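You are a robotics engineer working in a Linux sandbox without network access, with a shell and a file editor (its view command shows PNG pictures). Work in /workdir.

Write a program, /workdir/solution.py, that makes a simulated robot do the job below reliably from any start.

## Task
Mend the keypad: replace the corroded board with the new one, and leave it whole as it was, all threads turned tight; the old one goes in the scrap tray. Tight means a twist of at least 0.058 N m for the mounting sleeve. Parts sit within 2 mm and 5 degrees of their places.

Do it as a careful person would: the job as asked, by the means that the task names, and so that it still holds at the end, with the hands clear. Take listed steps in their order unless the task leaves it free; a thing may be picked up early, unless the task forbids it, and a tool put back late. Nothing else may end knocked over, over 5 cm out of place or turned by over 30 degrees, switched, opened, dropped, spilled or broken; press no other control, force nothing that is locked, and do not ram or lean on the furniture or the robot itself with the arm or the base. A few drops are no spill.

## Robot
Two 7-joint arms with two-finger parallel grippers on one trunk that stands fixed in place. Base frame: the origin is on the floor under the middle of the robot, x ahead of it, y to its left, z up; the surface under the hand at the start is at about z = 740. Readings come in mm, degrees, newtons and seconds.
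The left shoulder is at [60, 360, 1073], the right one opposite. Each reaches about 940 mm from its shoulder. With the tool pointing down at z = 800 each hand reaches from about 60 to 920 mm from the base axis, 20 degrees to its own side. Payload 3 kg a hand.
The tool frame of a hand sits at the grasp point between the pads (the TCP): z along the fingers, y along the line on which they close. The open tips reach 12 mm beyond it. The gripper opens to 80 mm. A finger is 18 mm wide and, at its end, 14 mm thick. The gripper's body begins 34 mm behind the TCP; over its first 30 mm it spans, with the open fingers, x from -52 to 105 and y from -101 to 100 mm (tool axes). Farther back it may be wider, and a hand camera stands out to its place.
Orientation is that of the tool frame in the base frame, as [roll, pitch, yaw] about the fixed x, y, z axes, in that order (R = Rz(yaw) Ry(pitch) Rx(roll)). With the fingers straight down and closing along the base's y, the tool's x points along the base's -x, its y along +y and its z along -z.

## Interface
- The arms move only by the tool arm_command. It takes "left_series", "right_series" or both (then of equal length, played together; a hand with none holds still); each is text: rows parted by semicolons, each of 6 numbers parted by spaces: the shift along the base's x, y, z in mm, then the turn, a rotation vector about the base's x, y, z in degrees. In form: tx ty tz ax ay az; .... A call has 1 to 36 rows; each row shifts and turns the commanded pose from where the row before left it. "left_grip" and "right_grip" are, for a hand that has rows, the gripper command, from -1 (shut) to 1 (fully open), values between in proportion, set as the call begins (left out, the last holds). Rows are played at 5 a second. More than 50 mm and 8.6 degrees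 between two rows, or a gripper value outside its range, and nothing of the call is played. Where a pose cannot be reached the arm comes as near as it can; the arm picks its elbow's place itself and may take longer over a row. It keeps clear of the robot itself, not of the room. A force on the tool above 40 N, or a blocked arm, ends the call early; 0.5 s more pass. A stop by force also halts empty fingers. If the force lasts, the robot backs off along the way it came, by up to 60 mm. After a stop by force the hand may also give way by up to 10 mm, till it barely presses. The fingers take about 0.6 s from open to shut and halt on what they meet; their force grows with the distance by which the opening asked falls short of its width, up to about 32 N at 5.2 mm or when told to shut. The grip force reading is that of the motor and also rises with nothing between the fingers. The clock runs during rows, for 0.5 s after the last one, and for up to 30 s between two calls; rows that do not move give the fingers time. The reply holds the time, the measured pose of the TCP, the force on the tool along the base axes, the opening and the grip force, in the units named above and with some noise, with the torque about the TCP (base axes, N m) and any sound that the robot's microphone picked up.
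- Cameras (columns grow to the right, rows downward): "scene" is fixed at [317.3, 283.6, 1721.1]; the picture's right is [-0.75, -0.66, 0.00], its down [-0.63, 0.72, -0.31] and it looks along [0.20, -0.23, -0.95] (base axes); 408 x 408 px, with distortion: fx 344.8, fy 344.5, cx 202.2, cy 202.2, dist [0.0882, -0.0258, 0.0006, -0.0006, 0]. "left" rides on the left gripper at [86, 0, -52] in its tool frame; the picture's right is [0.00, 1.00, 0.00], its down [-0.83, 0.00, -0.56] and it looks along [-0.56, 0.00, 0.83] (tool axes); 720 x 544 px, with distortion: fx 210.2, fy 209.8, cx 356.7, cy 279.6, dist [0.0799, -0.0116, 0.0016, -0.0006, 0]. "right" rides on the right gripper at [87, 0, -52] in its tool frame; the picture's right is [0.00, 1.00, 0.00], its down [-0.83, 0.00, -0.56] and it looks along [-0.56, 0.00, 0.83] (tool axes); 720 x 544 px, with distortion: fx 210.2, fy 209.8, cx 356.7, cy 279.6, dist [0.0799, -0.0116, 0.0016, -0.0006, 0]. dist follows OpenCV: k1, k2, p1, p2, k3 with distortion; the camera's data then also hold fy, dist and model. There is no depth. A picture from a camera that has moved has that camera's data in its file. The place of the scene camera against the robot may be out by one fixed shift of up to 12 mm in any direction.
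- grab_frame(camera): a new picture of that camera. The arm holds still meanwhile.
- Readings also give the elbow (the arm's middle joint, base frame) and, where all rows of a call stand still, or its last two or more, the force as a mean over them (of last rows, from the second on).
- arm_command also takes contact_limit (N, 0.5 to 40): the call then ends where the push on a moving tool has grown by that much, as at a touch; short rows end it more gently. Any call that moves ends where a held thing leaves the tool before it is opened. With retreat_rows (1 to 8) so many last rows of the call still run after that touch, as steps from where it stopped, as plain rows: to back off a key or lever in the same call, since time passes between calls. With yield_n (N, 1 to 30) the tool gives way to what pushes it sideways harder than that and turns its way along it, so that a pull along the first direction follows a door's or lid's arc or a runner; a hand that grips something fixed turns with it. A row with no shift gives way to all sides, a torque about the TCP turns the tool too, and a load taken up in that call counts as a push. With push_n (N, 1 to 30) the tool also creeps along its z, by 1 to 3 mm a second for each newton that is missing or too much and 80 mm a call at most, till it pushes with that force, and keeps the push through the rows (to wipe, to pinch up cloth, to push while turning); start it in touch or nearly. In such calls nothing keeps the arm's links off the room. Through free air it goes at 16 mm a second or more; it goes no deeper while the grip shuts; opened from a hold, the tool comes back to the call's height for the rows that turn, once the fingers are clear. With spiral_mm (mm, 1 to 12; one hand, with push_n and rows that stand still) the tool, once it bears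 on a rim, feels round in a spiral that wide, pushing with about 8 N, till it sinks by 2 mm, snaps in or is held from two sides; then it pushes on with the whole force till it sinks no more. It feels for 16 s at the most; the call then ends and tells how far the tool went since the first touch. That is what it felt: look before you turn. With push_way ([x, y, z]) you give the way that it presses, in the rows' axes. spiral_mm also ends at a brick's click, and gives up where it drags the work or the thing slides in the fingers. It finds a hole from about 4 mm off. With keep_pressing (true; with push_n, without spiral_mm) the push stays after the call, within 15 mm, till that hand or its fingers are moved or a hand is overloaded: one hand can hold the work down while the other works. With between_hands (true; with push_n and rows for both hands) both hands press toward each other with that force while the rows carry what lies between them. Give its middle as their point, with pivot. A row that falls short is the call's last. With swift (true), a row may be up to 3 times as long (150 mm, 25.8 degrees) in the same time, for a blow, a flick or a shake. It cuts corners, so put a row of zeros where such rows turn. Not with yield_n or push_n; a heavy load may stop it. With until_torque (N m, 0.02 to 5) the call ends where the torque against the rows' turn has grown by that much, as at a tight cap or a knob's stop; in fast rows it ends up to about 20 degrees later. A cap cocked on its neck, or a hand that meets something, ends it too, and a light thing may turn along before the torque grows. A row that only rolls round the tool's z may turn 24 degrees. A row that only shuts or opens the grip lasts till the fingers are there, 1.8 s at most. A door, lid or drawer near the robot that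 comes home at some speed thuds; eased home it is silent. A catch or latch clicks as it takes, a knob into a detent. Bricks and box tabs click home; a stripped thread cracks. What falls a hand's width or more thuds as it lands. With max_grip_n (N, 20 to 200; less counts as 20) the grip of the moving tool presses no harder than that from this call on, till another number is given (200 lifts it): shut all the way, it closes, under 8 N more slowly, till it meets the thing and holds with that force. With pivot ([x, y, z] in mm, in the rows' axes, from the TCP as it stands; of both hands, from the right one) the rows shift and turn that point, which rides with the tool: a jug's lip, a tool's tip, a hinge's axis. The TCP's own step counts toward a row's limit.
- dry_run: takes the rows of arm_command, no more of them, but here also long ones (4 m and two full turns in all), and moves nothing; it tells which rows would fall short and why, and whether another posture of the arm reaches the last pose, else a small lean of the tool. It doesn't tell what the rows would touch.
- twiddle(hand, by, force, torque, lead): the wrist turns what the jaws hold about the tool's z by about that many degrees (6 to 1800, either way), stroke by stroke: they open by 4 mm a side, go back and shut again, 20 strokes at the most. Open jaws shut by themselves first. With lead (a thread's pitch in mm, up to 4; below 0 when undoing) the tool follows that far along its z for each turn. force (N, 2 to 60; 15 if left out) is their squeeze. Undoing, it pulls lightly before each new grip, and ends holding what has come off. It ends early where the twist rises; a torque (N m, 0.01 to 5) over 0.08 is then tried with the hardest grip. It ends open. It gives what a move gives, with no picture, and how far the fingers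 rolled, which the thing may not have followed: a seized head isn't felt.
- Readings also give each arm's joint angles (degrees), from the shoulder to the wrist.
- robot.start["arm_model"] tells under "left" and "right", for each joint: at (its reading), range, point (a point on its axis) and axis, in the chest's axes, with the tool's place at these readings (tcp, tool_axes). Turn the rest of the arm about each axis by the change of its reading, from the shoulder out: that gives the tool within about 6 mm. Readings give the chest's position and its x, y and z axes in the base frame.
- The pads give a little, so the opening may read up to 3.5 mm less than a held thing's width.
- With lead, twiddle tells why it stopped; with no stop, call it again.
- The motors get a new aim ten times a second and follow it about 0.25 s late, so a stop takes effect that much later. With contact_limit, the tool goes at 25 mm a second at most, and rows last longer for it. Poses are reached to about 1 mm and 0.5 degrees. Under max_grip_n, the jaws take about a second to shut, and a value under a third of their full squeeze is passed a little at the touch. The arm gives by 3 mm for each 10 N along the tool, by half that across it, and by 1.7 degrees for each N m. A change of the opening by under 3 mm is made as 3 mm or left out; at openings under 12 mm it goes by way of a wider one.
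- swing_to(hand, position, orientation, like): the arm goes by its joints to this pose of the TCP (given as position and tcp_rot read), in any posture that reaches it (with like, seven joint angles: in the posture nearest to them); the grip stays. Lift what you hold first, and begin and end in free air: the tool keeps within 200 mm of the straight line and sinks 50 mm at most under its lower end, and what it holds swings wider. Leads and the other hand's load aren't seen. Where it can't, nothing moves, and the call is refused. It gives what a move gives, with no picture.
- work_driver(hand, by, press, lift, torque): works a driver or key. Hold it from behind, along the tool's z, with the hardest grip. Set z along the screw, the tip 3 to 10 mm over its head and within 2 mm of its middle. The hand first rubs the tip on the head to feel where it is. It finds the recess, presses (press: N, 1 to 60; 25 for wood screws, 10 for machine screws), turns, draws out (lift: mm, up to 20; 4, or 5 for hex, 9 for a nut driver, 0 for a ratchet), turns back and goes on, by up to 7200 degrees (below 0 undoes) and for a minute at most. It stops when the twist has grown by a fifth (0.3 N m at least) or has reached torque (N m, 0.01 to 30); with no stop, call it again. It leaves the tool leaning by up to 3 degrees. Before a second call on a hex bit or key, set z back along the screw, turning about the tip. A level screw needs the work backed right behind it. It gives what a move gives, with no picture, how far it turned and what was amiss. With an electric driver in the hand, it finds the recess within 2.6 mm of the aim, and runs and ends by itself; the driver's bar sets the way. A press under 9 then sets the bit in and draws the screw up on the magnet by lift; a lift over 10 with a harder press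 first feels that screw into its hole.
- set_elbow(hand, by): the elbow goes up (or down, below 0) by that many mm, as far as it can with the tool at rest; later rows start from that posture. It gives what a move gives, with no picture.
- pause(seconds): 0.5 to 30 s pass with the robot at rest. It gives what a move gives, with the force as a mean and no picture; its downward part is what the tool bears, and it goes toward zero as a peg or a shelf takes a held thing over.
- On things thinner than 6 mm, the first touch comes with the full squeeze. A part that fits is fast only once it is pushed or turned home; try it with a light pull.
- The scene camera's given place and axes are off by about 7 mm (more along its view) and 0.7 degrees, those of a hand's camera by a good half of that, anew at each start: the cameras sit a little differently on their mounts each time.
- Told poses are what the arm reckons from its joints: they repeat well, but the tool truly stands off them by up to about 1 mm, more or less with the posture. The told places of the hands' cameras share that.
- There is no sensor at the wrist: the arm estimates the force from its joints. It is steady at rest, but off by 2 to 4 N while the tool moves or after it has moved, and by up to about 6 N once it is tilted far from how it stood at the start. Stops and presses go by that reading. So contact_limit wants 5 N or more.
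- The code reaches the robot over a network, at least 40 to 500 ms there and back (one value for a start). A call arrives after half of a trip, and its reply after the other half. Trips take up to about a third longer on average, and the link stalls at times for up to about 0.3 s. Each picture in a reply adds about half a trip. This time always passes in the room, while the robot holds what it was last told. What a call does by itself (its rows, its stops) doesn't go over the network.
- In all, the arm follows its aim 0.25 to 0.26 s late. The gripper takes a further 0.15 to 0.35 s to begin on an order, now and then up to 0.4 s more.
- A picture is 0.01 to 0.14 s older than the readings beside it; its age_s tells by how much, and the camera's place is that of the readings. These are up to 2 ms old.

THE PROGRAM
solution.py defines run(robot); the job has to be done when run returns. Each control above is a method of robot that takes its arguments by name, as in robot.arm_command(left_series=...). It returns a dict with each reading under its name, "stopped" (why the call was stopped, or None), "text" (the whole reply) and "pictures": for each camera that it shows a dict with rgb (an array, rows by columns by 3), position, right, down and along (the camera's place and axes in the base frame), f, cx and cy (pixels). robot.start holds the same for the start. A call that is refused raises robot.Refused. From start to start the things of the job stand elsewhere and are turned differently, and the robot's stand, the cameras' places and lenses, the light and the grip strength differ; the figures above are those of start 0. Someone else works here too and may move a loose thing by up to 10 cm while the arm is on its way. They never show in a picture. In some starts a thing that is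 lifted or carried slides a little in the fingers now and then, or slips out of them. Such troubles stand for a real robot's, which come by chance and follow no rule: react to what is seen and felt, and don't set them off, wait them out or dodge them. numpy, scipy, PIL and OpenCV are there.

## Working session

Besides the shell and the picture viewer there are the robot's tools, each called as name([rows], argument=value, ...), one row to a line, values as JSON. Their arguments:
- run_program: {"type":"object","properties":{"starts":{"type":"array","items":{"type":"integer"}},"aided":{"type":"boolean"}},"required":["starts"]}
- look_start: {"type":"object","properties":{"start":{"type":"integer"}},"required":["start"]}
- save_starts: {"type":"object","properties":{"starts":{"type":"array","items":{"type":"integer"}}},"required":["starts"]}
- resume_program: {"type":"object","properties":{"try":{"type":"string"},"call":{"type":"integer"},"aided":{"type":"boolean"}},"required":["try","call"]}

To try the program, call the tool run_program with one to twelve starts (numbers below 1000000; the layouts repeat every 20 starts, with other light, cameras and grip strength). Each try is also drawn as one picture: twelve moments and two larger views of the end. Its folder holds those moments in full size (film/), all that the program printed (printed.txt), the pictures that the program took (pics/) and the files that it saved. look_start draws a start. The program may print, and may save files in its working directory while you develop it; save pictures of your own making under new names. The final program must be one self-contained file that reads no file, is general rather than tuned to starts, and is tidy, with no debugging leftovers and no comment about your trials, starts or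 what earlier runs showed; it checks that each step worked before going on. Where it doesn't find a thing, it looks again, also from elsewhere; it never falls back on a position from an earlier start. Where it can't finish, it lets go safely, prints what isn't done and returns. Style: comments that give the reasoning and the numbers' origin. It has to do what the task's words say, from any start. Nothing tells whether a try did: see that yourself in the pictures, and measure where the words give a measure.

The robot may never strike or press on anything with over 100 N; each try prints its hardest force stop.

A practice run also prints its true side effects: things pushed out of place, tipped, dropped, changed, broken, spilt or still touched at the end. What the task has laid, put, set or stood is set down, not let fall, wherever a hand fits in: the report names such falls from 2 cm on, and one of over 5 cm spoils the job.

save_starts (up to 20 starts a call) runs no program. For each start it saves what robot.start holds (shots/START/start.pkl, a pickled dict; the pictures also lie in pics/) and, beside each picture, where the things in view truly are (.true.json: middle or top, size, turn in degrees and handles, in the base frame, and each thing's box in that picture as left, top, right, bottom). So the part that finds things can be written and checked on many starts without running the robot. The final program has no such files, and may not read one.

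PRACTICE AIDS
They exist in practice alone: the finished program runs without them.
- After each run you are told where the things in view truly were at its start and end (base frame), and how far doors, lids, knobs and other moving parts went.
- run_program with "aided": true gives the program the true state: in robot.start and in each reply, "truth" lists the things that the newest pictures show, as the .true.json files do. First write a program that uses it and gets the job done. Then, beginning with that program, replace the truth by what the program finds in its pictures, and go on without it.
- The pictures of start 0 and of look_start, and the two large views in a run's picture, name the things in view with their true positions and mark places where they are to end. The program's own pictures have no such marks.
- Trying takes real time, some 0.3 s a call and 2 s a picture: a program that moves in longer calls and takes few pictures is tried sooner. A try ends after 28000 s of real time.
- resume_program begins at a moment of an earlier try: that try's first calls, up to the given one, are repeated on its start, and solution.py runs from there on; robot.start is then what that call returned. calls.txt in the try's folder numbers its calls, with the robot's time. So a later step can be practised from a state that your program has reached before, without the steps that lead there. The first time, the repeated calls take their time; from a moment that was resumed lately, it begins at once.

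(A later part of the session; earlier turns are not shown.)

```bash
cd /workdir && wc -l src/*.py && cat mk.sh && cat src/50_job.py
```

```text
   87 src/10_geometry.py
  312 src/20_vision.py
  107 src/30_parts.py
  198 src/40_hand.py
  503 src/50_job.py
 1207 total
#!/bin/sh
cd /workdir; cat src/*.py "$@" dev/log.py > solution.py; python -m pyflakes solution.py 2>/dev/null | head; python -c "import ast;ast.parse(open('solution.py').read())"


# ---------------------------------------------------------------- the job

TRAVEL = 88.0   # an empty hand's height over the bench: its tips clear the sleeves by 16 mm
CARRY = 44.0    # a carried part's: 14 mm over a parked sleeve, and no far way to fall
TIGHT = 0.15    # N m; the task asks for 0.058, and the wrist's reading is coarse
SPARE = 12.0    # how far a carried part keeps above the studs, in case it slides

# The lowest points of a hand above its fingers: its body, the camera and its bracket.
UNDERSIDE = np.vstack([lattice((-31, 0, 31), np.linspace(-101, 101, 21), [34]),
                       lattice((-104, -86), (-20, 0, 20), [40]), [(52, 0, 34)]])


class Job:
    def __init__(self, robot):
        self.left, self.right = Hand(robot, "left"), Hand(robot, "right")
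        self.panel, self.tray = shut_panel(), tray()
        self.sleeves = {side: sleeve(side) for side in STUDS}
        self.plate, self.retainer = plate(), retainer()
        self.new = board("new board", GREEN, (145, 30, (0.25, 1), (15, 200)))
        self.old = board("corroded board", EITHER, (52, 16, (0.3, 1), (25, 150)))
        self.working = None     # the hand that is over the work
        self.held = None        # the pose in that hand of the part that it holds

    @property
    def bench(self):
        return self.panel.pose[2, 3]

    def over(self, x, y, z, yaw=0.0):
        return self.panel.pose @ pose((x, y, z), yaw)

    def other(self, hand):
        return self.left if hand is self.right else self.right

    def seated(self, part, seat):
        return np.linalg.norm((part.pose - self.panel.pose @ seat)[:3, 3]) < 6

    # ------------------------------------------------------------ getting about

    def travel(self, hand, T, opening=None):
        """Takes an empty hand up, across and down to T."""
        if self.working not in (None, hand):
            self.rest(self.working)
        self.working = hand
        high = self.bench + TRAVEL
        stops = [T]
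        if apart(hand.aim, T) > 25 or abs(wrap(yaw_of(T) - yaw_of(hand.aim))) > 20:
            stops = [at_height(S, high) for S in (hand.aim, T) if S[2, 3] < high - 1] + [T]
            if hand.aim[2, 3] < high - 1:   # the fingers may still be round something
                hand.move(stops.pop(0))
        if hand.move(*stops, opening=opening):
            raise Mishap("the hand was stopped on its way")

    def rest(self, hand):
        """Out of the other hand's way, beside the panel."""
        self.working = None
        self.travel(hand, self.over(-130, 400 * hand.sign, 150))
        self.working = None

    def flying(self, part, T):
        """T at the height at which the part is carried there."""
        studs = apply(inv(T) @ self.panel.pose, [(0, y, 0) for y in STUDS.values()])
        gap = np.linalg.norm(np.maximum(np.abs(studs[:, :2]) - part.half, 0), axis=1).min()
        return at_height(T, self.bench + max(CARRY, STUD_TOP + SPARE - 0.6 * max(gap - 12, 0)))

    def carry(self, hand, part, T):
        """Takes the held part across to T."""
        there = self.flying(part, T) @ inv(self.held)
        here = self.flying(part, levelled(hand.aim @ self.held)) @ inv(self.held)
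        across = [self.flying(part, S @ self.held) @ inv(self.held) for S in hand.path(here, there, 12)]
        if hand.move(here, *across, T @ inv(self.held), pace=15):
            raise Mishap("it was stopped on its way")

    def headroom(self, T):
        """How far the hand's body stays above what it is over, with the hand at T."""
        points = apply(inv(self.panel.pose) @ T, UNDERSIDE)
        ground = np.where((np.abs(points[:, :2]) < (46, 160)).all(axis=1), 30.0, 16.0)
        posts = [((0, y), STUD_TOP) for y in STUDS.values()]
        for part in self.sleeves.values():
            if part.pose is not None:
                foot = apply(inv(self.panel.pose), part.pose[:3, 3])
                posts.append((foot[:2], foot[2] + 30))
        for middle, top in posts:
            ground = np.maximum(ground, top * (np.linalg.norm(points[:, :2] - middle, axis=1) < 24))
        return float((points[:, 2] - ground).min())

    # ------------------------------------------------------------ finding things

    def survey(self):
        """Finds the panel, and calibrates each camera over its own sleeve."""
        for hand in (self.left, self.right):
            lookout = pose((420, 240 * hand.sign, BENCH + 240))
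            hand.move(at_height(lookout, max(hand.place[2], BENCH + 270)), lookout, opening=80)
            for shift in (0, -40, -80):     # dark things behind the pads can mislead
                if shift:
                    hand.move(pose((shift, 0, 0)) @ lookout)
                if hand.find_pads():
                    break
        for x, y in ((420, 240), (360, 120), (480, 120), (420, 360)):
            self.left.move(pose((x, y, BENCH + 240)))
            found = search(self.left.look(), self.panel, BENCH, np.arange(-45, 46, 3), enough=0.5)
            if found:
                break
        else:
            raise Trouble("the panel is not to be seen")
        self.panel.pose = found[0][0]
        self.working = self.right
        for hand in (self.left, self.right):
            self.calibrate(hand)
        for part, seat in ((self.plate, PLATE_SEAT), (self.retainer, RETAINER_SEAT), (self.old, BOARD_SEAT),
                           *((self.sleeves[side], SLEEVE_SEATS[side]) for side in STUDS)):
            part.pose = self.panel.pose @ seat

    def calibrate(self, hand):
        for x in (-60, -90, -30):
            self.travel(hand, self.over(x, STUDS[hand.side] / 2, 130))
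            found = search(hand.look(), self.panel, self.bench, yaw_of(self.panel.pose) + np.arange(-3, 4), enough=0.5)
            if not found:
                continue
            self.panel.pose, views = found[0][0], []
            for yaw, opening in ((-120, 80), (-30, 50), (60, 26)):
                hand.move(self.over(0, STUDS[hand.side], 100, yaw * hand.sign), opening=opening)
                views.append(hand.look())
            T = hand.calibrate(views, self.panel.shape, self.panel.pose)
            if T is not None:
                self.panel.pose = T
                return
        raise Trouble(f"the {hand.side} camera cannot be calibrated")

    def track_panel(self, view, shape, screens=()):
        """The panel has 2 mm of play in its fixture, and each arm errs in its own
        way, so it is measured afresh from wherever a hand is about to work."""
        T, share = fit([view], shape, self.panel.pose, (0.7, 0.7, 3, 30, 30, 2), (8, 6) + NEAR, screens)
        good = share > 0.5 and apart(T, self.panel.pose) < 6 and abs(T[2, 3] - self.bench) < 3
        if good:
            self.panel.pose = levelled(T)
        return good

    def recognise(self, view, part, T, screens=()):
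        """The part's pose if it is within a few millimetres of T, else None."""
        level = T[2, 3]
        T, share = fit([view], part.shape, T, LOOSE, WIDE, screens)
        if tilt_of(T) < (8 if part.period == 60 else 2):    # within the fit's own scatter
            if part.period == 60 and abs(T[2, 3] - level) < 3:
                # A sleeve is too small to show its distance to better than 1 mm.
                sight = T[:3, 3] + (0, 0, 15) - view.eye
                T = pose(sight * (level - T[2, 3]) / sight[2]) @ T
            T, share = fit([view], part.shape, levelled(T), LEVEL, NEAR, screens)
        return T if share > 0.55 else None

    def seek(self, part, hand, near):
        """Looks for the part from above the pose near, then from all round."""
        x, y, _ = apply(inv(self.panel.pose), near[:3, 3])
        other = self.other(hand)
        lookouts = [(hand, min(x, 40) - 50, y, 170), (hand, -150, y, 210),
                    (hand, -20, 280 * hand.sign, 210), (hand, -130, 0, 210), (hand, -20, 0, 170),
                    (other, -130, 250 * other.sign, 210), (hand, -150, 380 * hand.sign, 210)]
        twins = [twin.pose for twin in self.sleeves.values() if twin is not part and part.period == 60]
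        part.pose = None
        for looker, x, y, z in lookouts:
            if not looker.reaches(self.over(x, y, z)):
                continue
            self.travel(looker, self.over(x, y, z), 80)
            view = looker.look()
            for level in (0, 28):   # on the bench, or on the panel
                found = [T for T, _ in search(view, part, self.bench + level, stiffness=LOOSE, enough=0.65)
                         if -8 < T[2, 3] - self.bench < 60 and tilt_of(T) < 50
                         and all(apart(T, twin) > 12 for twin in twins)]
                if found:
                    part.pose = found[0]
                    return
        raise Trouble(f"the {part.name} is not to be found")

    def reserve(self, hand, part, x, y):
        """Finds the part a spot on the bare bench before the panel, near (x, y)."""
        taken = [other.outline(T) for other in (self.panel, *self.sleeves.values(), self.plate, self.retainer)
                 for T in (other.pose, other.spot) if other is not part and T is not None]
        places = lattice(np.arange(BENCH_EDGE + 20 + part.half[0], -60, 5), np.arange(-350, 400, 5), [0])
        spots = [self.over(*p) for p in sorted(places, key=lambda p: np.hypot(p[0] - x, p[1] - y))]
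        # 10 mm to spare; a sleeve needs more, being narrower than the fingers.
        half = np.maximum(np.add(part.half, 10), (22, 30))
        for look_y in (y, 200 * hand.sign):
            self.travel(hand, self.over(-130, look_y, 200), 80)
            room = Plan(hand.look(), self.bench).room(taken)
            part.spot = next((T for T in spots if hand.reaches(T) and room(T, half)), None)
            if part.spot is not None:
                return
        raise Trouble(f"there is no room for the {part.name}")

    # ------------------------------------------------------------ handling parts

    def choose_grasp(self, hand, part, goal):
        """A hand and a grasp that the wrist allows at both ends: the given hand if
        it can, with the most headroom, and turned least, away from the leaflet."""
        def cost(choice):
            arm, grasp, _ = choice
            ends = [part.pose @ grasp] + ([] if part.period == 60 else [goal @ grasp])
            if not all(arm.reaches(T) for T in ends):
                return np.inf
            turns = sum((yaw_of(T) / 90) ** 2 + max(abs(arm.winding(T)) - 100, 0) / 50 for T in ends)
            return 30 * (arm is not hand) + turns + max(8 - self.headroom(ends[0]), 0)
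        best = min(((arm, *grasp) for arm in (self.left, self.right) for grasp in part.grasps), key=cost)
        if cost(best) == np.inf:
            raise Trouble(f"the {part.name} is out of reach")
        return best

    def approach(self, hand, part, goal):
        """Brings a hand just over the part, which may have been moved since it was
        last seen, and returns that hand with its grasp."""
        for _ in range(6):
            hand, grasp, width = self.choose_grasp(hand, part, goal)
            self.travel(hand, part.pose @ raised(grasp, 28), width + 7)
            T = self.recognise(hand.look(), part, part.pose)
            if T is None:
                self.seek(part, hand, part.pose)
                continue
            near = apart(T, part.pose) < 5 and np.linalg.norm(turn_between(T, part.pose)) < 8
            part.pose = T
            if near:
                return hand, grasp, width
        raise Mishap("it does not lie still")

    def grip(self, hand, part, grasp, width):
        hand.move(part.pose @ raised(grasp, 13))
        up = part.pose[:3, 2]
        if hand.feel(-13 * up, 7):
            if (hand.place - (part.pose @ grasp)[:3, 3]) @ up > 2.5:
                raise Mishap("the fingers met something")
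            hand.move(pose(0.7 * up) @ hand.aim, free=False)
        hand.shut()
        if abs(hand.opening - width) > 2.2:
            raise Mishap("the fingers did not close on its handle")
        hand.load = width
        # Closing centres the handle between the pads and squares it to them.
        off = (inv(hand.pose) @ part.pose @ grasp)[:3, 3]
        self.held = pose((off[0], 0, off[2])) @ inv(grasp)

    def check_hold(self, hand, part):
        """Looks where the part is in the hand now: it may have slid."""
        view, fits = hand.look(), []
        for drop in (0, 5, 10):
            def terms(x):
                return [(view, part.shape, view.hand @ moved(x) @ raised(self.held, -drop))]
            x = adjust(terms, (0.5, 1.5, 0.5, 1.5, 0.4, 1.0), WIDE)
            match = Match(*terms(x)[0], 2)
            fits.append((match.hits() / max(25, match.count), moved(x) @ raised(self.held, -drop)))
            if fits[-1][0] > 0.8:
                break
        share, held = max(fits, key=lambda item: item[0])
        if share < 0.5:
            raise Mishap("it has shifted in the fingers")
        self.held = held
        return view

    def fetch(self, hand, part, goal):
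        """Picks the part up, straight to the height at which it is carried."""
        hand, grasp, width = self.approach(hand, part, goal)
        if part is self.retainer and self.seated(part, RETAINER_SEAT):
            self.unclip(grasp, width)
        else:
            self.grip(hand, part, grasp, width)
            if any(self.seated(part, seat) for seat in SLEEVE_SEATS.values()):
                self.unscrew(hand, part)
        start = hand.aim
        rise = max(self.flying(part, start @ self.held)[2, 3] - (start @ self.held)[2, 3], 5)
        if hand.feel((0, 0, min(rise, 18)), 15):
            self.put_back(hand, start, "it sticks")
        hand.move(raised(start, rise), pace=15)
        self.check_hold(hand, part)
        return hand

    def put_back(self, hand, T, why):
        """Gives up a part that does not come away, leaving it where it was."""
        hand.move(T, pace=2, free=False)
        self.let_go(hand)
        raise Mishap(why)

    def aimed(self, part, goal):
        """The goal; for a sleeve, turned so that the hand ends at yaw 0."""
        return pose(goal[:3, 3], yaw_of(self.held)) if part.period == 60 else goal

    def set_down(self, hand, part, goal):
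        goal = self.aimed(part, goal)
        self.carry(hand, part, raised(goal, 16))
        self.check_hold(hand, part)
        hand.move(raised(goal, 7) @ inv(self.held))
        if not hand.feel((0, 0, -14)):
            raise Mishap("it finds nothing to stand on")
        part.pose = pose((*(hand.pose @ self.held)[:2, 3], goal[2, 3]), yaw_of(goal))
        self.let_go(hand)

    def let_go(self, hand):
        """Opens no wider than the housing has room for, and draws the fingers out."""
        if hand.squeeze > 5:
            hand.open(hand.opening + 8)
        hand.move(raised(hand.aim, 28), pace=15)

    def insert(self, hand, part, seat, top, landmarks):
        """Lowers the part to its seat over pins or studs whose tips are at the height top."""
        lead = top - seat[2, 3]
        self.carry(hand, part, raised(self.aimed(part, self.panel.pose @ seat), lead + SPARE))
        for _ in range(4):
            view = self.check_hold(hand, part)
            if landmarks is not None:
                self.track_panel(view, landmarks, [(part.shape, view.hand @ self.held)])
            goal = self.aimed(part, self.panel.pose @ seat) @ inv(self.held)
            hand.settle(raised(goal, lead + 3))
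            hand.feel((0, 0, -lead - 7))
            if hand.place[2] - goal[2, 3] > 3:
                hand.play([hand.aim] * 5, push_n=6, spiral_mm=3, push_way=[0, 0, -1])
            if hand.place[2] - goal[2, 3] < 3:
                part.pose = self.aimed(part, self.panel.pose @ seat)
                return
            hand.move(at_height(hand.aim, goal[2, 3] + lead + SPARE), pace=8)
        raise Mishap("it does not go on")

    def confirm(self, hand, part, within):
        """Looks whether the part lies where it was left."""
        goal = part.pose
        T = self.recognise(hand.look(), part, goal)
        part.pose = goal if T is None else T
        if T is None or apart(T, goal) > within or abs(T[2, 3] - goal[2, 3]) > 3 or tilt_of(T) > 3:
            raise Mishap("it does not lie where it should")

    def put_aside(self, part, lost):
        """Empties the working hand after a mishap, and finds the part again."""
        hand = self.working
        if hand.load:
            lost = True
            with suppress(Mishap):
                self.carry(hand, part, raised(self.aimed(part, part.spot), 25))
        if hand.load:
            with suppress(Slip):
                hand.feel((0, 0, self.bench + 8 - hand.place[2]))
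        self.let_go(hand)
        if lost:
            self.seek(part, hand, hand.pose)

    def move_to(self, hand, part, goal):
        hand = self.fetch(hand, part, goal)
        self.set_down(hand, part, goal)
        self.confirm(hand, part, 8)

    def park(self, hand, part, x, y):
        """Lays a part on the bench, unless it has come to lie there already."""
        if part.pose[2, 3] > self.bench + 4 or tilt_of(part.pose) > 3:
            self.reserve(hand, part, x, y)
            self.move_to(hand, part, part.spot)

    def mount(self, hand, part, seat, top, landmarks):
        hand = self.fetch(hand, part, self.panel.pose @ seat)
        hand.sounds = ""
        self.insert(hand, part, seat, top, landmarks)
        if part is self.retainer:
            self.clip(hand)
        self.let_go(hand)
        self.confirm(hand, part, 2.5)

    # ------------------------------------------------------------ the retainer's push fit

    def unclip(self, grasp, width):
        """The retainer holds on harder than the housing weighs, so the left hand
        presses on both rims while the right one pulls. It stands as near as the
        hands' brackets allow, leaning away, and presses a little toward the
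        fixture's end, whose friction helps."""
        left, right = self.left, self.right
        lean = pose(turn=(-20, 0, 0)) @ pose(yaw=-90)
        try:
            left.move(self.over(0, 160, 110) @ lean, self.over(0, 48, 58) @ lean, opening=56, pace=25)
            if not left.feel((0, 0, -22)):
                raise Mishap("the housing's rim is not where it should be")
            way = self.panel.pose[:3, :3] @ (0, -0.42, -0.91)
            left.play([left.aim] * 8, push_n=30, push_way=way.round(3).tolist(), keep_pressing=True)
            seen = self.recognise(right.look(), self.retainer, self.retainer.pose)
            self.retainer.pose = self.retainer.pose if seen is None else seen
            self.grip(right, self.retainer, grasp, width)
            start, low = right.aim, right.place[2]
            for _ in range(14):
                if right.move(raised(right.aim, 1.5), free=False) or right.place[2] > low + 3:
                    break
            # The arm lags its aim by 1 mm for each 2 N: a loose retainer follows
            # closely, the whole housing only under some 20 N.
            if right.place[2] < low + 3 or (right.aim[2, 3] - start[2, 3]) - (right.place[2] - low) > 4:
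                self.put_back(right, start, "it does not come off")
        finally:
            left.move(left.pose @ pose((0, 0, 25)), self.over(0, 160, 110) @ lean,
                      self.over(-130, 400, 150), pace=25)

    def clip(self, hand):
        """Presses the retainer home in steps of about 2 N, until it snaps in."""
        for _ in range(19):
            if "snap" in hand.sounds or hand.move(raised(hand.aim, -1.0), free=False):
                break
        hand.move(hand.pose, free=False)
        if "snap" not in hand.sounds:
            self.let_go(hand)
            raise Mishap("it does not snap home")

    # ------------------------------------------------------------ threads

    def unscrew(self, hand, part):
        """Ends with the sleeve in the hand, off its thread."""
        hand.load = None
        for _ in range(4):
            if "come off" in hand.twiddle(-1800, force=30)[1]:
                break
        else:
            raise Mishap("it does not come off its thread")
        hand.shut()
        hand.load, self.held = 14, inv(part.grasps[2][0])
        # The panel is so light that a sleeve which still held would lift it unfelt.
        start = hand.aim
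        hand.move(raised(start, 2), free=False)
        view = hand.look()
        screens = [(part.shape, view.hand @ self.held)]
        T, share = max((fit([view], CLOSED, raised(self.panel.pose, z), LOOSE, WIDE, screens) for z in (0, 6)),
                       key=lambda item: item[1])
        foot = apply(inv(self.panel.pose), part.pose[:3, 3])
        if share > 0.5 and apply(T, foot)[2] > part.pose[2, 3] + 3.5:
            self.put_back(hand, raised(start, -4), "the panel comes along")

    def screw(self, hand):
        part, seat = self.sleeves[hand.side], SLEEVE_SEATS[hand.side]
        self.mount(hand, part, raised(seat, THREAD), STUD_TOP, CLOSED)
        hand, grasp, width = self.approach(hand, part, part.pose)
        self.grip(hand, part, grasp, width)
        hand.load, turned = None, 0
        for _ in range(6):
            by, why = hand.twiddle(1800, force=20, torque=TIGHT)
            turned += by
            if "torque" in why and by < 15:
                break
        else:
            raise Mishap("it does not get tight")
        if turned < 360 * (THREAD / PITCH - 1.5):
            raise Mishap("it jams before it is home")
        self.let_go(hand)
        part.pose = pose((*part.pose[:2, 3], self.bench + SLEEVE_SEAT), yaw_of(hand.aim))
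        self.confirm(hand, part, 4)

    # ------------------------------------------------------------ the steps

    def look_at_housing(self, hand, y):
        for x, z in ((0, 66), (-20, 100), (20, 130)):
            self.travel(hand, self.over(x, y, z), 60)
            if self.track_panel(hand.look(), housing_shape()):
                return
        raise Trouble("the housing does not lie in its fixture")

    def remove_retainer(self):
        self.look_at_housing(self.right, -70)
        self.park(self.right, self.retainer, -98, 35)

    def scrap_old_board(self):
        self.seek(self.tray, self.left, self.over(0, 290, 0))
        self.old.spot = pose((*self.tray.pose[:2, 3], self.bench + 3), wrap(yaw_of(self.tray.pose), 180))
        self.move_to(self.left, self.old, self.old.spot)

    def fit_new_board(self):
        self.reserve(self.right, self.new, -190, -100)
        self.look_at_housing(self.right, -70)
        self.seek(self.new, self.right, self.over(-40, -270, 0))
        self.mount(self.right, self.new, BOARD_SEAT, PIN_TOP, housing_shape())

    def fit_retainer(self):
        self.mount(self.right, self.retainer, RETAINER_SEAT, PIN_TOP + 3, housing_shape())

    def fit_plate(self):
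        self.look_at_housing(self.left, 15)
        self.mount(self.left, self.plate, PLATE_SEAT, STUD_TOP, None)

    def steps(self):
        """Each step's name, the part that it handles, and what does it."""
        left, right, sleeves = self.left, self.right, self.sleeves
        return [("find the panel", self.panel, self.survey),
                ("take off the right sleeve", sleeves["right"], lambda: self.park(right, sleeves["right"], -92, -70)),
                ("take off the left sleeve", sleeves["left"], lambda: self.park(left, sleeves["left"], -92, 150)),
                ("take off the back plate", self.plate, lambda: self.park(left, self.plate, -178, 150)),
                ("take out the retainer", self.retainer, self.remove_retainer),
                ("put the corroded board in the scrap tray", self.old, self.scrap_old_board),
                ("put in the new board", self.new, self.fit_new_board),
                ("put back the retainer", self.retainer, self.fit_retainer),
                ("put back the back plate", self.plate, self.fit_plate),
                ("screw the left sleeve tight", sleeves["left"], lambda: self.screw(left)),
                ("screw the right sleeve tight", sleeves["right"], lambda: self.screw(right))]

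    def attempt(self, part, step):
        """Runs the step, and begins it afresh after a mishap."""
        for _ in range(6):
            try:
                return step()
            except Mishap as mishap:
                print(f"{part.name}: {mishap}")
                self.put_aside(part, isinstance(mishap, Slip))
        raise Trouble(f"the {part.name} keeps going wrong")


def run(robot):
    job = Job(robot)
    for name, part, step in job.steps():
        job.attempt(part, step)
    job.rest(job.working)
```

```bash
cd /workdir && cat src/40_hand.py src/30_parts.py
```

```text
# ---------------------------------------------------------------- the hands

class Trouble(Exception):
    """A step cannot be completed."""


class Mishap(Trouble):
    """One attempt went wrong; the step can be begun afresh."""


class Slip(Mishap):
    """The part is no longer in the fingers."""


UPRIGHT = np.diag([-1.0, 1, -1, 1])


class Hand:
    """One arm. Its pose is that of the point between the pads, with z up along
    the fingers and y on their line of closing; at yaw 0 the camera is on the
    robot's side."""

    def __init__(self, robot, side):
        self.robot, self.side = robot, side
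        self.sign = 1 if side == "left" else -1
        self.offset = np.eye(4)     # where the pads truly are, from where they are told to be
        self.sounds = ""            # what the microphone has picked up during its moves
        self.read(robot.start)
        self.aim = self.pose        # where the arm was last told to be
        self.load = None            # the width of what it carries
        self.told_mount = inv(self.pose) @ camera_pose(robot.start["pictures"][side])
        self.mount = self.told_mount

    def read(self, reply):
        self.told = pose(reply[self.side + "_position"])
        axes = Rotation.from_euler("xyz", reply[self.side + "_tcp_rot"], degrees=True).as_matrix()
        self.told[:3, :3] = axes @ UPRIGHT[:3, :3]
        self.opening = reply[self.side + "_gripper_width"]
        self.wound = self.sign * (reply[self.side + "_joint angles"][6] + 45)
        self.squeeze = reply[self.side + "_grasp_force"]
        self.sounds += "".join(line for line in reply["text"].splitlines() if line.startswith("heard"))
        self.reply = reply

    @property
    def pose(self):
        return self.told @ self.offset

    @property
    def place(self):
        return self.pose[:3, 3]

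    def look(self):
        picture = self.robot.grab_frame(camera=self.side)["pictures"][self.side]
        return View(picture, camera_pose(picture) @ inv(self.told_mount) @ self.offset, self.mount, self.opening)

    def winding(self, T):
        """How far the wrist is from the middle of its range with the hand at T.
        The last joint goes 164 degrees either way from there, and the elbow can
        add to that, so near an end the joint's reading tells which end it is."""
        heading = np.degrees(np.arctan2(T[1, 3] - 360 * self.sign, T[0, 3] - 60))
        beyond = self.wound - np.clip(self.wound, -130, 130)
        return wrap(yaw_of(T) - heading + 45 * self.sign - beyond) + beyond

    def reaches(self, T):
        return np.hypot(T[0, 3] - 60, T[1, 3] - 360 * self.sign) < 800 and abs(self.winding(T)) < 152

    def play(self, poses, opening=None, free=False, **options):
        """Goes through the poses, one to a row. Tells whether it was stopped."""
        told = [T @ inv(self.offset) for T in [self.aim] + poses]
        rows = [np.r_[B[:3, 3] - A[:3, 3], turn_between(A, B)] for A, B in zip(told, told[1:])]
        if opening is not None:
            options[self.side + "_grip"] = float(np.clip(opening / 40 - 1, -1, 1))
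        for first in range(0, len(rows), 36):
            options[self.side + "_series"] = "; ".join(
                " ".join(f"{value:.3f}" for value in row) for row in rows[first:first + 36])
            self.read(self.robot.arm_command(**options))
            if self.reply["stopped"]:
                break
        stopped = bool(self.reply["stopped"]) or free and np.linalg.norm(self.place - poses[-1][:3, 3]) > 8
        self.aim = self.pose if stopped or "push_n" in options else poses[-1]
        # The robot's own aim creeps away from this one, at each opening of the jaws
        # for instance. What exceeds the arm's 0.4 mm of scatter is taken over, but
        # not while the hand may be held back by something.
        if free:
            off, turn = self.place - self.aim[:3, 3], turn_between(self.aim, self.pose)
            self.aim = self.aim.copy()
            self.aim[:3, 3] += off - np.clip(off, -0.4, 0.4)
            self.aim[:3, :3] = pose(turn=turn - np.clip(turn, -0.3, 0.3))[:3, :3] @ self.aim[:3, :3]
        # Jaws that were told to shut close up when their load is gone.
        if self.load and self.opening < self.load - 4:
            self.load = None
            raise Slip("it slipped out of the fingers")
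        return stopped

    def path(self, A, B, pace, turn=8.0):
        """Poses along a straight line, turning the way that the wrist allows."""
        swing = wrap(yaw_of(B) - yaw_of(A))
        swing += 360 * round((self.winding(B) - self.winding(A) - swing) / 360)
        lean = turn_between(pose(yaw=swing) @ A, B)
        shift = B[:3, 3] - A[:3, 3]
        count = int(max(1, np.ceil(np.linalg.norm(shift) / pace),
                        np.ceil((abs(swing) + np.linalg.norm(lean)) / turn)))
        poses = []
        for t in np.arange(1, count + 1) / count:
            T = pose(turn=t * lean) @ pose(yaw=t * swing) @ A
            T[:3, 3] = A[:3, 3] + t * shift
            poses.append(T)
        return poses

    def move(self, *stops, pace=35.0, opening=None, free=True, **options):
        """Goes by straight lines through the stops, pace mm to a row."""
        poses = [self.aim]
        for T in stops:
            poses += self.path(poses[-1], T, pace)
        return self.play(poses[1:], opening, free, **options)

    def feel(self, shift, limit=6.0):
        """Goes on by this shift until something pushes back. The force reading
        wanders by up to 4 N, hence the limit."""
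        start, way = self.aim, unit(shift)
        touched = self.move(pose(shift) @ start, pace=3.0, free=False, contact_limit=limit)
        if touched:     # the robot then keeps its aim on the line, level with the hand
            self.aim = pose(way * ((self.place - start[:3, 3]) @ way)) @ start
        return touched

    def settle(self, T):
        """Friction leaves the arm up to a millimetre off its aim. Steer that out,
        down to the 0.3 mm or so by which it stirs at any order."""
        self.move(T)
        for _ in range(3):
            off, turn = T[:3, 3] - self.place, turn_between(self.pose, T)
            if np.linalg.norm(off[:2]) < 0.45 and abs(turn[2]) < 0.25:
                break
            self.move(pose(0.7 * off) @ self.aim @ pose(yaw=0.7 * turn[2]))

    def shut(self, force=200):
        self.play([self.aim], 0, max_grip_n=force)

    def open(self, opening):
        self.load = None
        self.play([self.aim], opening)

    def twiddle(self, by, **options):
        """Turns a sleeve, following its thread. Tells how far, and why it stopped."""
        self.read(self.robot.twiddle(hand=self.side, by=by, lead=PITCH if by > 0 else -PITCH, **options))
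        self.aim = self.pose
        return abs(self.reply["fingers rolled"]), self.reply["stopped"] or ""

    def find_pads(self):
        """A first correction of the camera's place, which may be 10 mm off: the
        pads must show where they are known to be."""
        view = self.look()
        steps = np.arange(-12, 12.1, 1.5)
        _, T = best_shift(view, view.fingers, view.hand, lattice(steps, steps, steps), 2.5)
        T, share = fit([view], view.fingers, T, (0.1, 0.1, 0.1, 20, 20, 20))
        if share > 0.6:
            self.mount = inv(T) @ view.camera
        return share > 0.6

    def calibrate(self, views, shape, T):
        """From views of one level thing, taken from one place with the hand
        turned differently: the camera's place and axes, and how far the pads
        stand off the axis that the hand turns about."""
        def terms(x):
            listed = []
            for view in views:
                seen_as = view.camera @ inv(moved(x[:6])) @ inv(view.camera)
                listed += [(view, shape, seen_as @ T @ pose(x[6:9], x[9])),
                           (view, view.fingers, seen_as @ view.hand @ pose((x[10], x[11], 0)))]
            return listed

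        x = adjust(terms, [0.1] * 3 + [0.5] * 3 + [0.1] * 4 + [0.5] * 2, (8, 6, 4, 3, 2, 2, 1.5))
        matches = [Match(*term, 2) for term in terms(x)]
        if sum(m.hits() for m in matches) < 0.6 * sum(m.count for m in matches):
            return None
        change = pose((x[10], x[11], 0))
        self.offset, self.aim = self.offset @ change, self.aim @ change
        self.mount = inv(change) @ self.mount @ moved(x[:6])
        return T @ pose(x[6:9], x[9])


def search(view, part, level, yaws=None, stiffness=LEVEL, enough=0.6):
    """Every place in the view where the part lies at about this level, best first."""
    steps = np.arange(-12, 12.1, 2.0)
    shifts = lattice(steps, steps, [0])
    found = []
    for spot in Plan(view, level + part.mark[2]).spots(part.tint, part.area):
        guesses = [best_shift(view, part.shape, pose(spot, yaw) @ pose(-part.mark), shifts)
                   for yaw in (np.arange(0, part.period, 5) if yaws is None else yaws)]
        guesses.sort(key=lambda guess: -guess[0])
        tried = []
        for _, T in guesses:
            if len(tried) < 4 and all(abs(wrap(yaw_of(T) - yaw, part.period)) > 12 for yaw in tried):
                tried.append(yaw_of(T))
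                found.append(fit([view], part.shape, T, stiffness, WIDE))
    return sorted((item for item in found if item[1] >= enough), key=lambda item: -item[1])


# ---------------------------------------------------------------- the parts
# Sizes are measured in pictures of the parts. A part's origin is the middle of
# its underside; x runs across the panel, away from the robot, and y along it.
# The panel's own origin is on the bench under its middle.

BENCH = 740.0               # given with the task; refined when the panel is found
STUDS = {"left": 112.0, "right": -132.0}
STUD_TOP, PIN_TOP = 44.0, 24.0
BOARD_SEAT, RETAINER_SEAT = pose((0, -70, 15)), pose((0, -70, 17))
PLATE_SEAT = pose((0, 0, 28))
SLEEVE_SEAT = 29.5          # screwed home
SLEEVE_SEATS = {side: pose((0, y, SLEEVE_SEAT)) for side, y in STUDS.items()}
PITCH, THREAD = 1.0, 3.3    # a sleeve rises 1 mm a turn and is free after 3.3 mm
BENCH_EDGE = -245.0         # the bench's front edge, from the panel's middle


class Part:
    """A thing, and where it was last seen.
    tint: hue, its spread, and the ranges of saturation and brightness of a
      patch that gives the thing away; area: that patch's range of size, mm2;
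      mark: where the patch's middle is on the thing.
    grasps: poses of the hand on the thing, each with the width held there.
    period: the turn after which the thing looks the same."""

    def __init__(self, name, shape, tint, area, mark, half=(0, 0), grasps=(), period=360):
        self.name, self.shape, self.tint, self.area = name, shape, tint, area
        self.mark, self.half, self.grasps, self.period = np.array(mark, float), half, grasps, period
        self.pose = None    # None while it is not known
        self.spot = None    # a place on the bench that is kept free for it

    def outline(self, T):
        x, y = self.half
        return apply(T, np.c_[rect(-x, x, -y, y), np.zeros(4)])


def plate_shape(z=0.0):
    shape = Shape().outline(rounded(36, 150, 12.8), z + 1.5, EITHER, 3).solid(rounded(36, 150, 12.8), z, z + 1.5)
    shape.outline(rect(-14.1, 14.1, -92.1, -27.9), z + 1.5, LIGHT, 2)                   # label
    shape.outline(ring(0, 15, 8.2), z + 15.2, DARK).outline(ring(0, 15, 15.1, 24), z + 15.5, EITHER, 3)
    return shape.solid(ring(0, 15, 15), z, z + 15.2)                                    # boss


CLOSED = plate_shape(PLATE_SEAT[2, 3])


def shut_panel():
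    """Found by the yellow label on its fixture."""
    shape = plate_shape(PLATE_SEAT[2, 3])
    for y in STUDS.values():
        shape.outline(ring(0, y, 3.4, 12), SLEEVE_SEAT + 29.6, DARK)                    # a sleeve's bore
        shape.solid(ring(0, y, 7.9), SLEEVE_SEAT, SLEEVE_SEAT + 29.4)
    return Part("panel", shape, (50, 12, (0.55, 1), (60, 400)), (250, 1400), (-51, 0, 8), (59, 180))


def housing_shape():
    """What stays in the open housing: brass hub, white box and the studs' collars."""
    shape = Shape().outline(ring(0, 15, 20.1, 32), 24.8, YELLOW, 2).outline(rect(-4.15, 4.15, 10.85, 19.15), 24.8, DARK, 1)
    shape.outline(rect(-14, 14, 42, 78), 24.5, LIGHT, 2)
    for y in STUDS.values():
        shape.outline(ring(0, y, 6.95, 24), 27.8, LIGHT).solid(ring(0, y, 2.8, 8), 28, STUD_TOP)
    return shape


def sleeve(side):
    """A hexagon 14 mm across flats and 30 mm tall, chamfered at both ends,
    held by its upper half."""
    shape = Shape().body(ring(0, 0, 7.9, 6), 0.8, 29.4, EITHER, 1.0).outline(ring(0, 0, 3.4, 12), 29.6, DARK)
    return Part(side + " sleeve", shape, (44, 14, (0.4, 1), (20, 400)), (80, 1500), (0, 0, 15), (8, 8),
                [(pose((0, 0, 20.5), yaw), 14) for yaw in range(-120, 240, 60)], 60)


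# The fingers reach 12 mm past the hand's point. The grasps below keep them just
# off the surface round the handle.

def plate():
    """Held by its round boss, found by its white label."""
    return Part("back plate", plate_shape(), (0, 180, (0, 0.2), (165, 999)), (500, 2600), (0, -60, 1.5), (36, 150),
                [(pose((0, 15, 14.4), yaw), 30) for yaw in range(-135, 181, 45)])


def retainer():
    """Held by the ends of its tab: a finger does not fit between tab and can.
    The pads sit 3 mm off the tab's middle to miss the pin beside it."""
    window = np.array([(-18, -31), (-1, -31), (-1, -43), (22, -43), (22, 22), (-18, 22)], float)
    shape = Shape().outline(rounded(27, 46, 3), 2.5, ORANGE, 2).outline(window, 2.5, -ORANGE, 2)
    shape.outline(rect(-12.8, 8.8, 23.1, 31.7), 10.4, EITHER, 2).solid(rect(-12.8, 8.8, 23.1, 31.7), 0, 10.4)
    return Part("retainer", shape, (21, 9, (0.55, 1), (70, 400)), (1200, 6500), (0, 0, 2.5), (27, 46),
                [(pose((-2, 24, 15), yaw), 22) for yaw in (90, -90)])


def board(name, colour, tint):
    """Held by its shielding can. The holes would also fit the wrong way round:
    only the white connector tells its ends apart."""
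    shape = Shape().outline(rect(-26, 26, -45, 45), 1.6, colour, 2)
    shape.outline(rect(-9, 9, -11, 11), 12, EITHER).solid(rect(-9, 9, -11, 11), 0, 12)
    shape.outline(rect(0, 20, -42, -35), 3, LIGHT, 1.0)
    for side in (1, -1):
        shape.outline(ring(14 * side, 37 * side, 2.4, 8), 1.6, -colour)
    return Part(name, shape, tint, (1200, 6500), (0, 0, 2), (26, 45),
                [(pose((0, 0, 14.3), yaw), 18 if yaw % 180 else 22) for yaw in (0, 90, -90, 180)])


def tray():
    shape = Shape().body(rect(-55, 55, -75, 75), 0, 28, RED, 3)
    return Part("scrap tray", shape, (0, 11, (0.55, 1), (35, 400)), (7000, 40000), (0, 0, 14), (55, 75), period=180)
```

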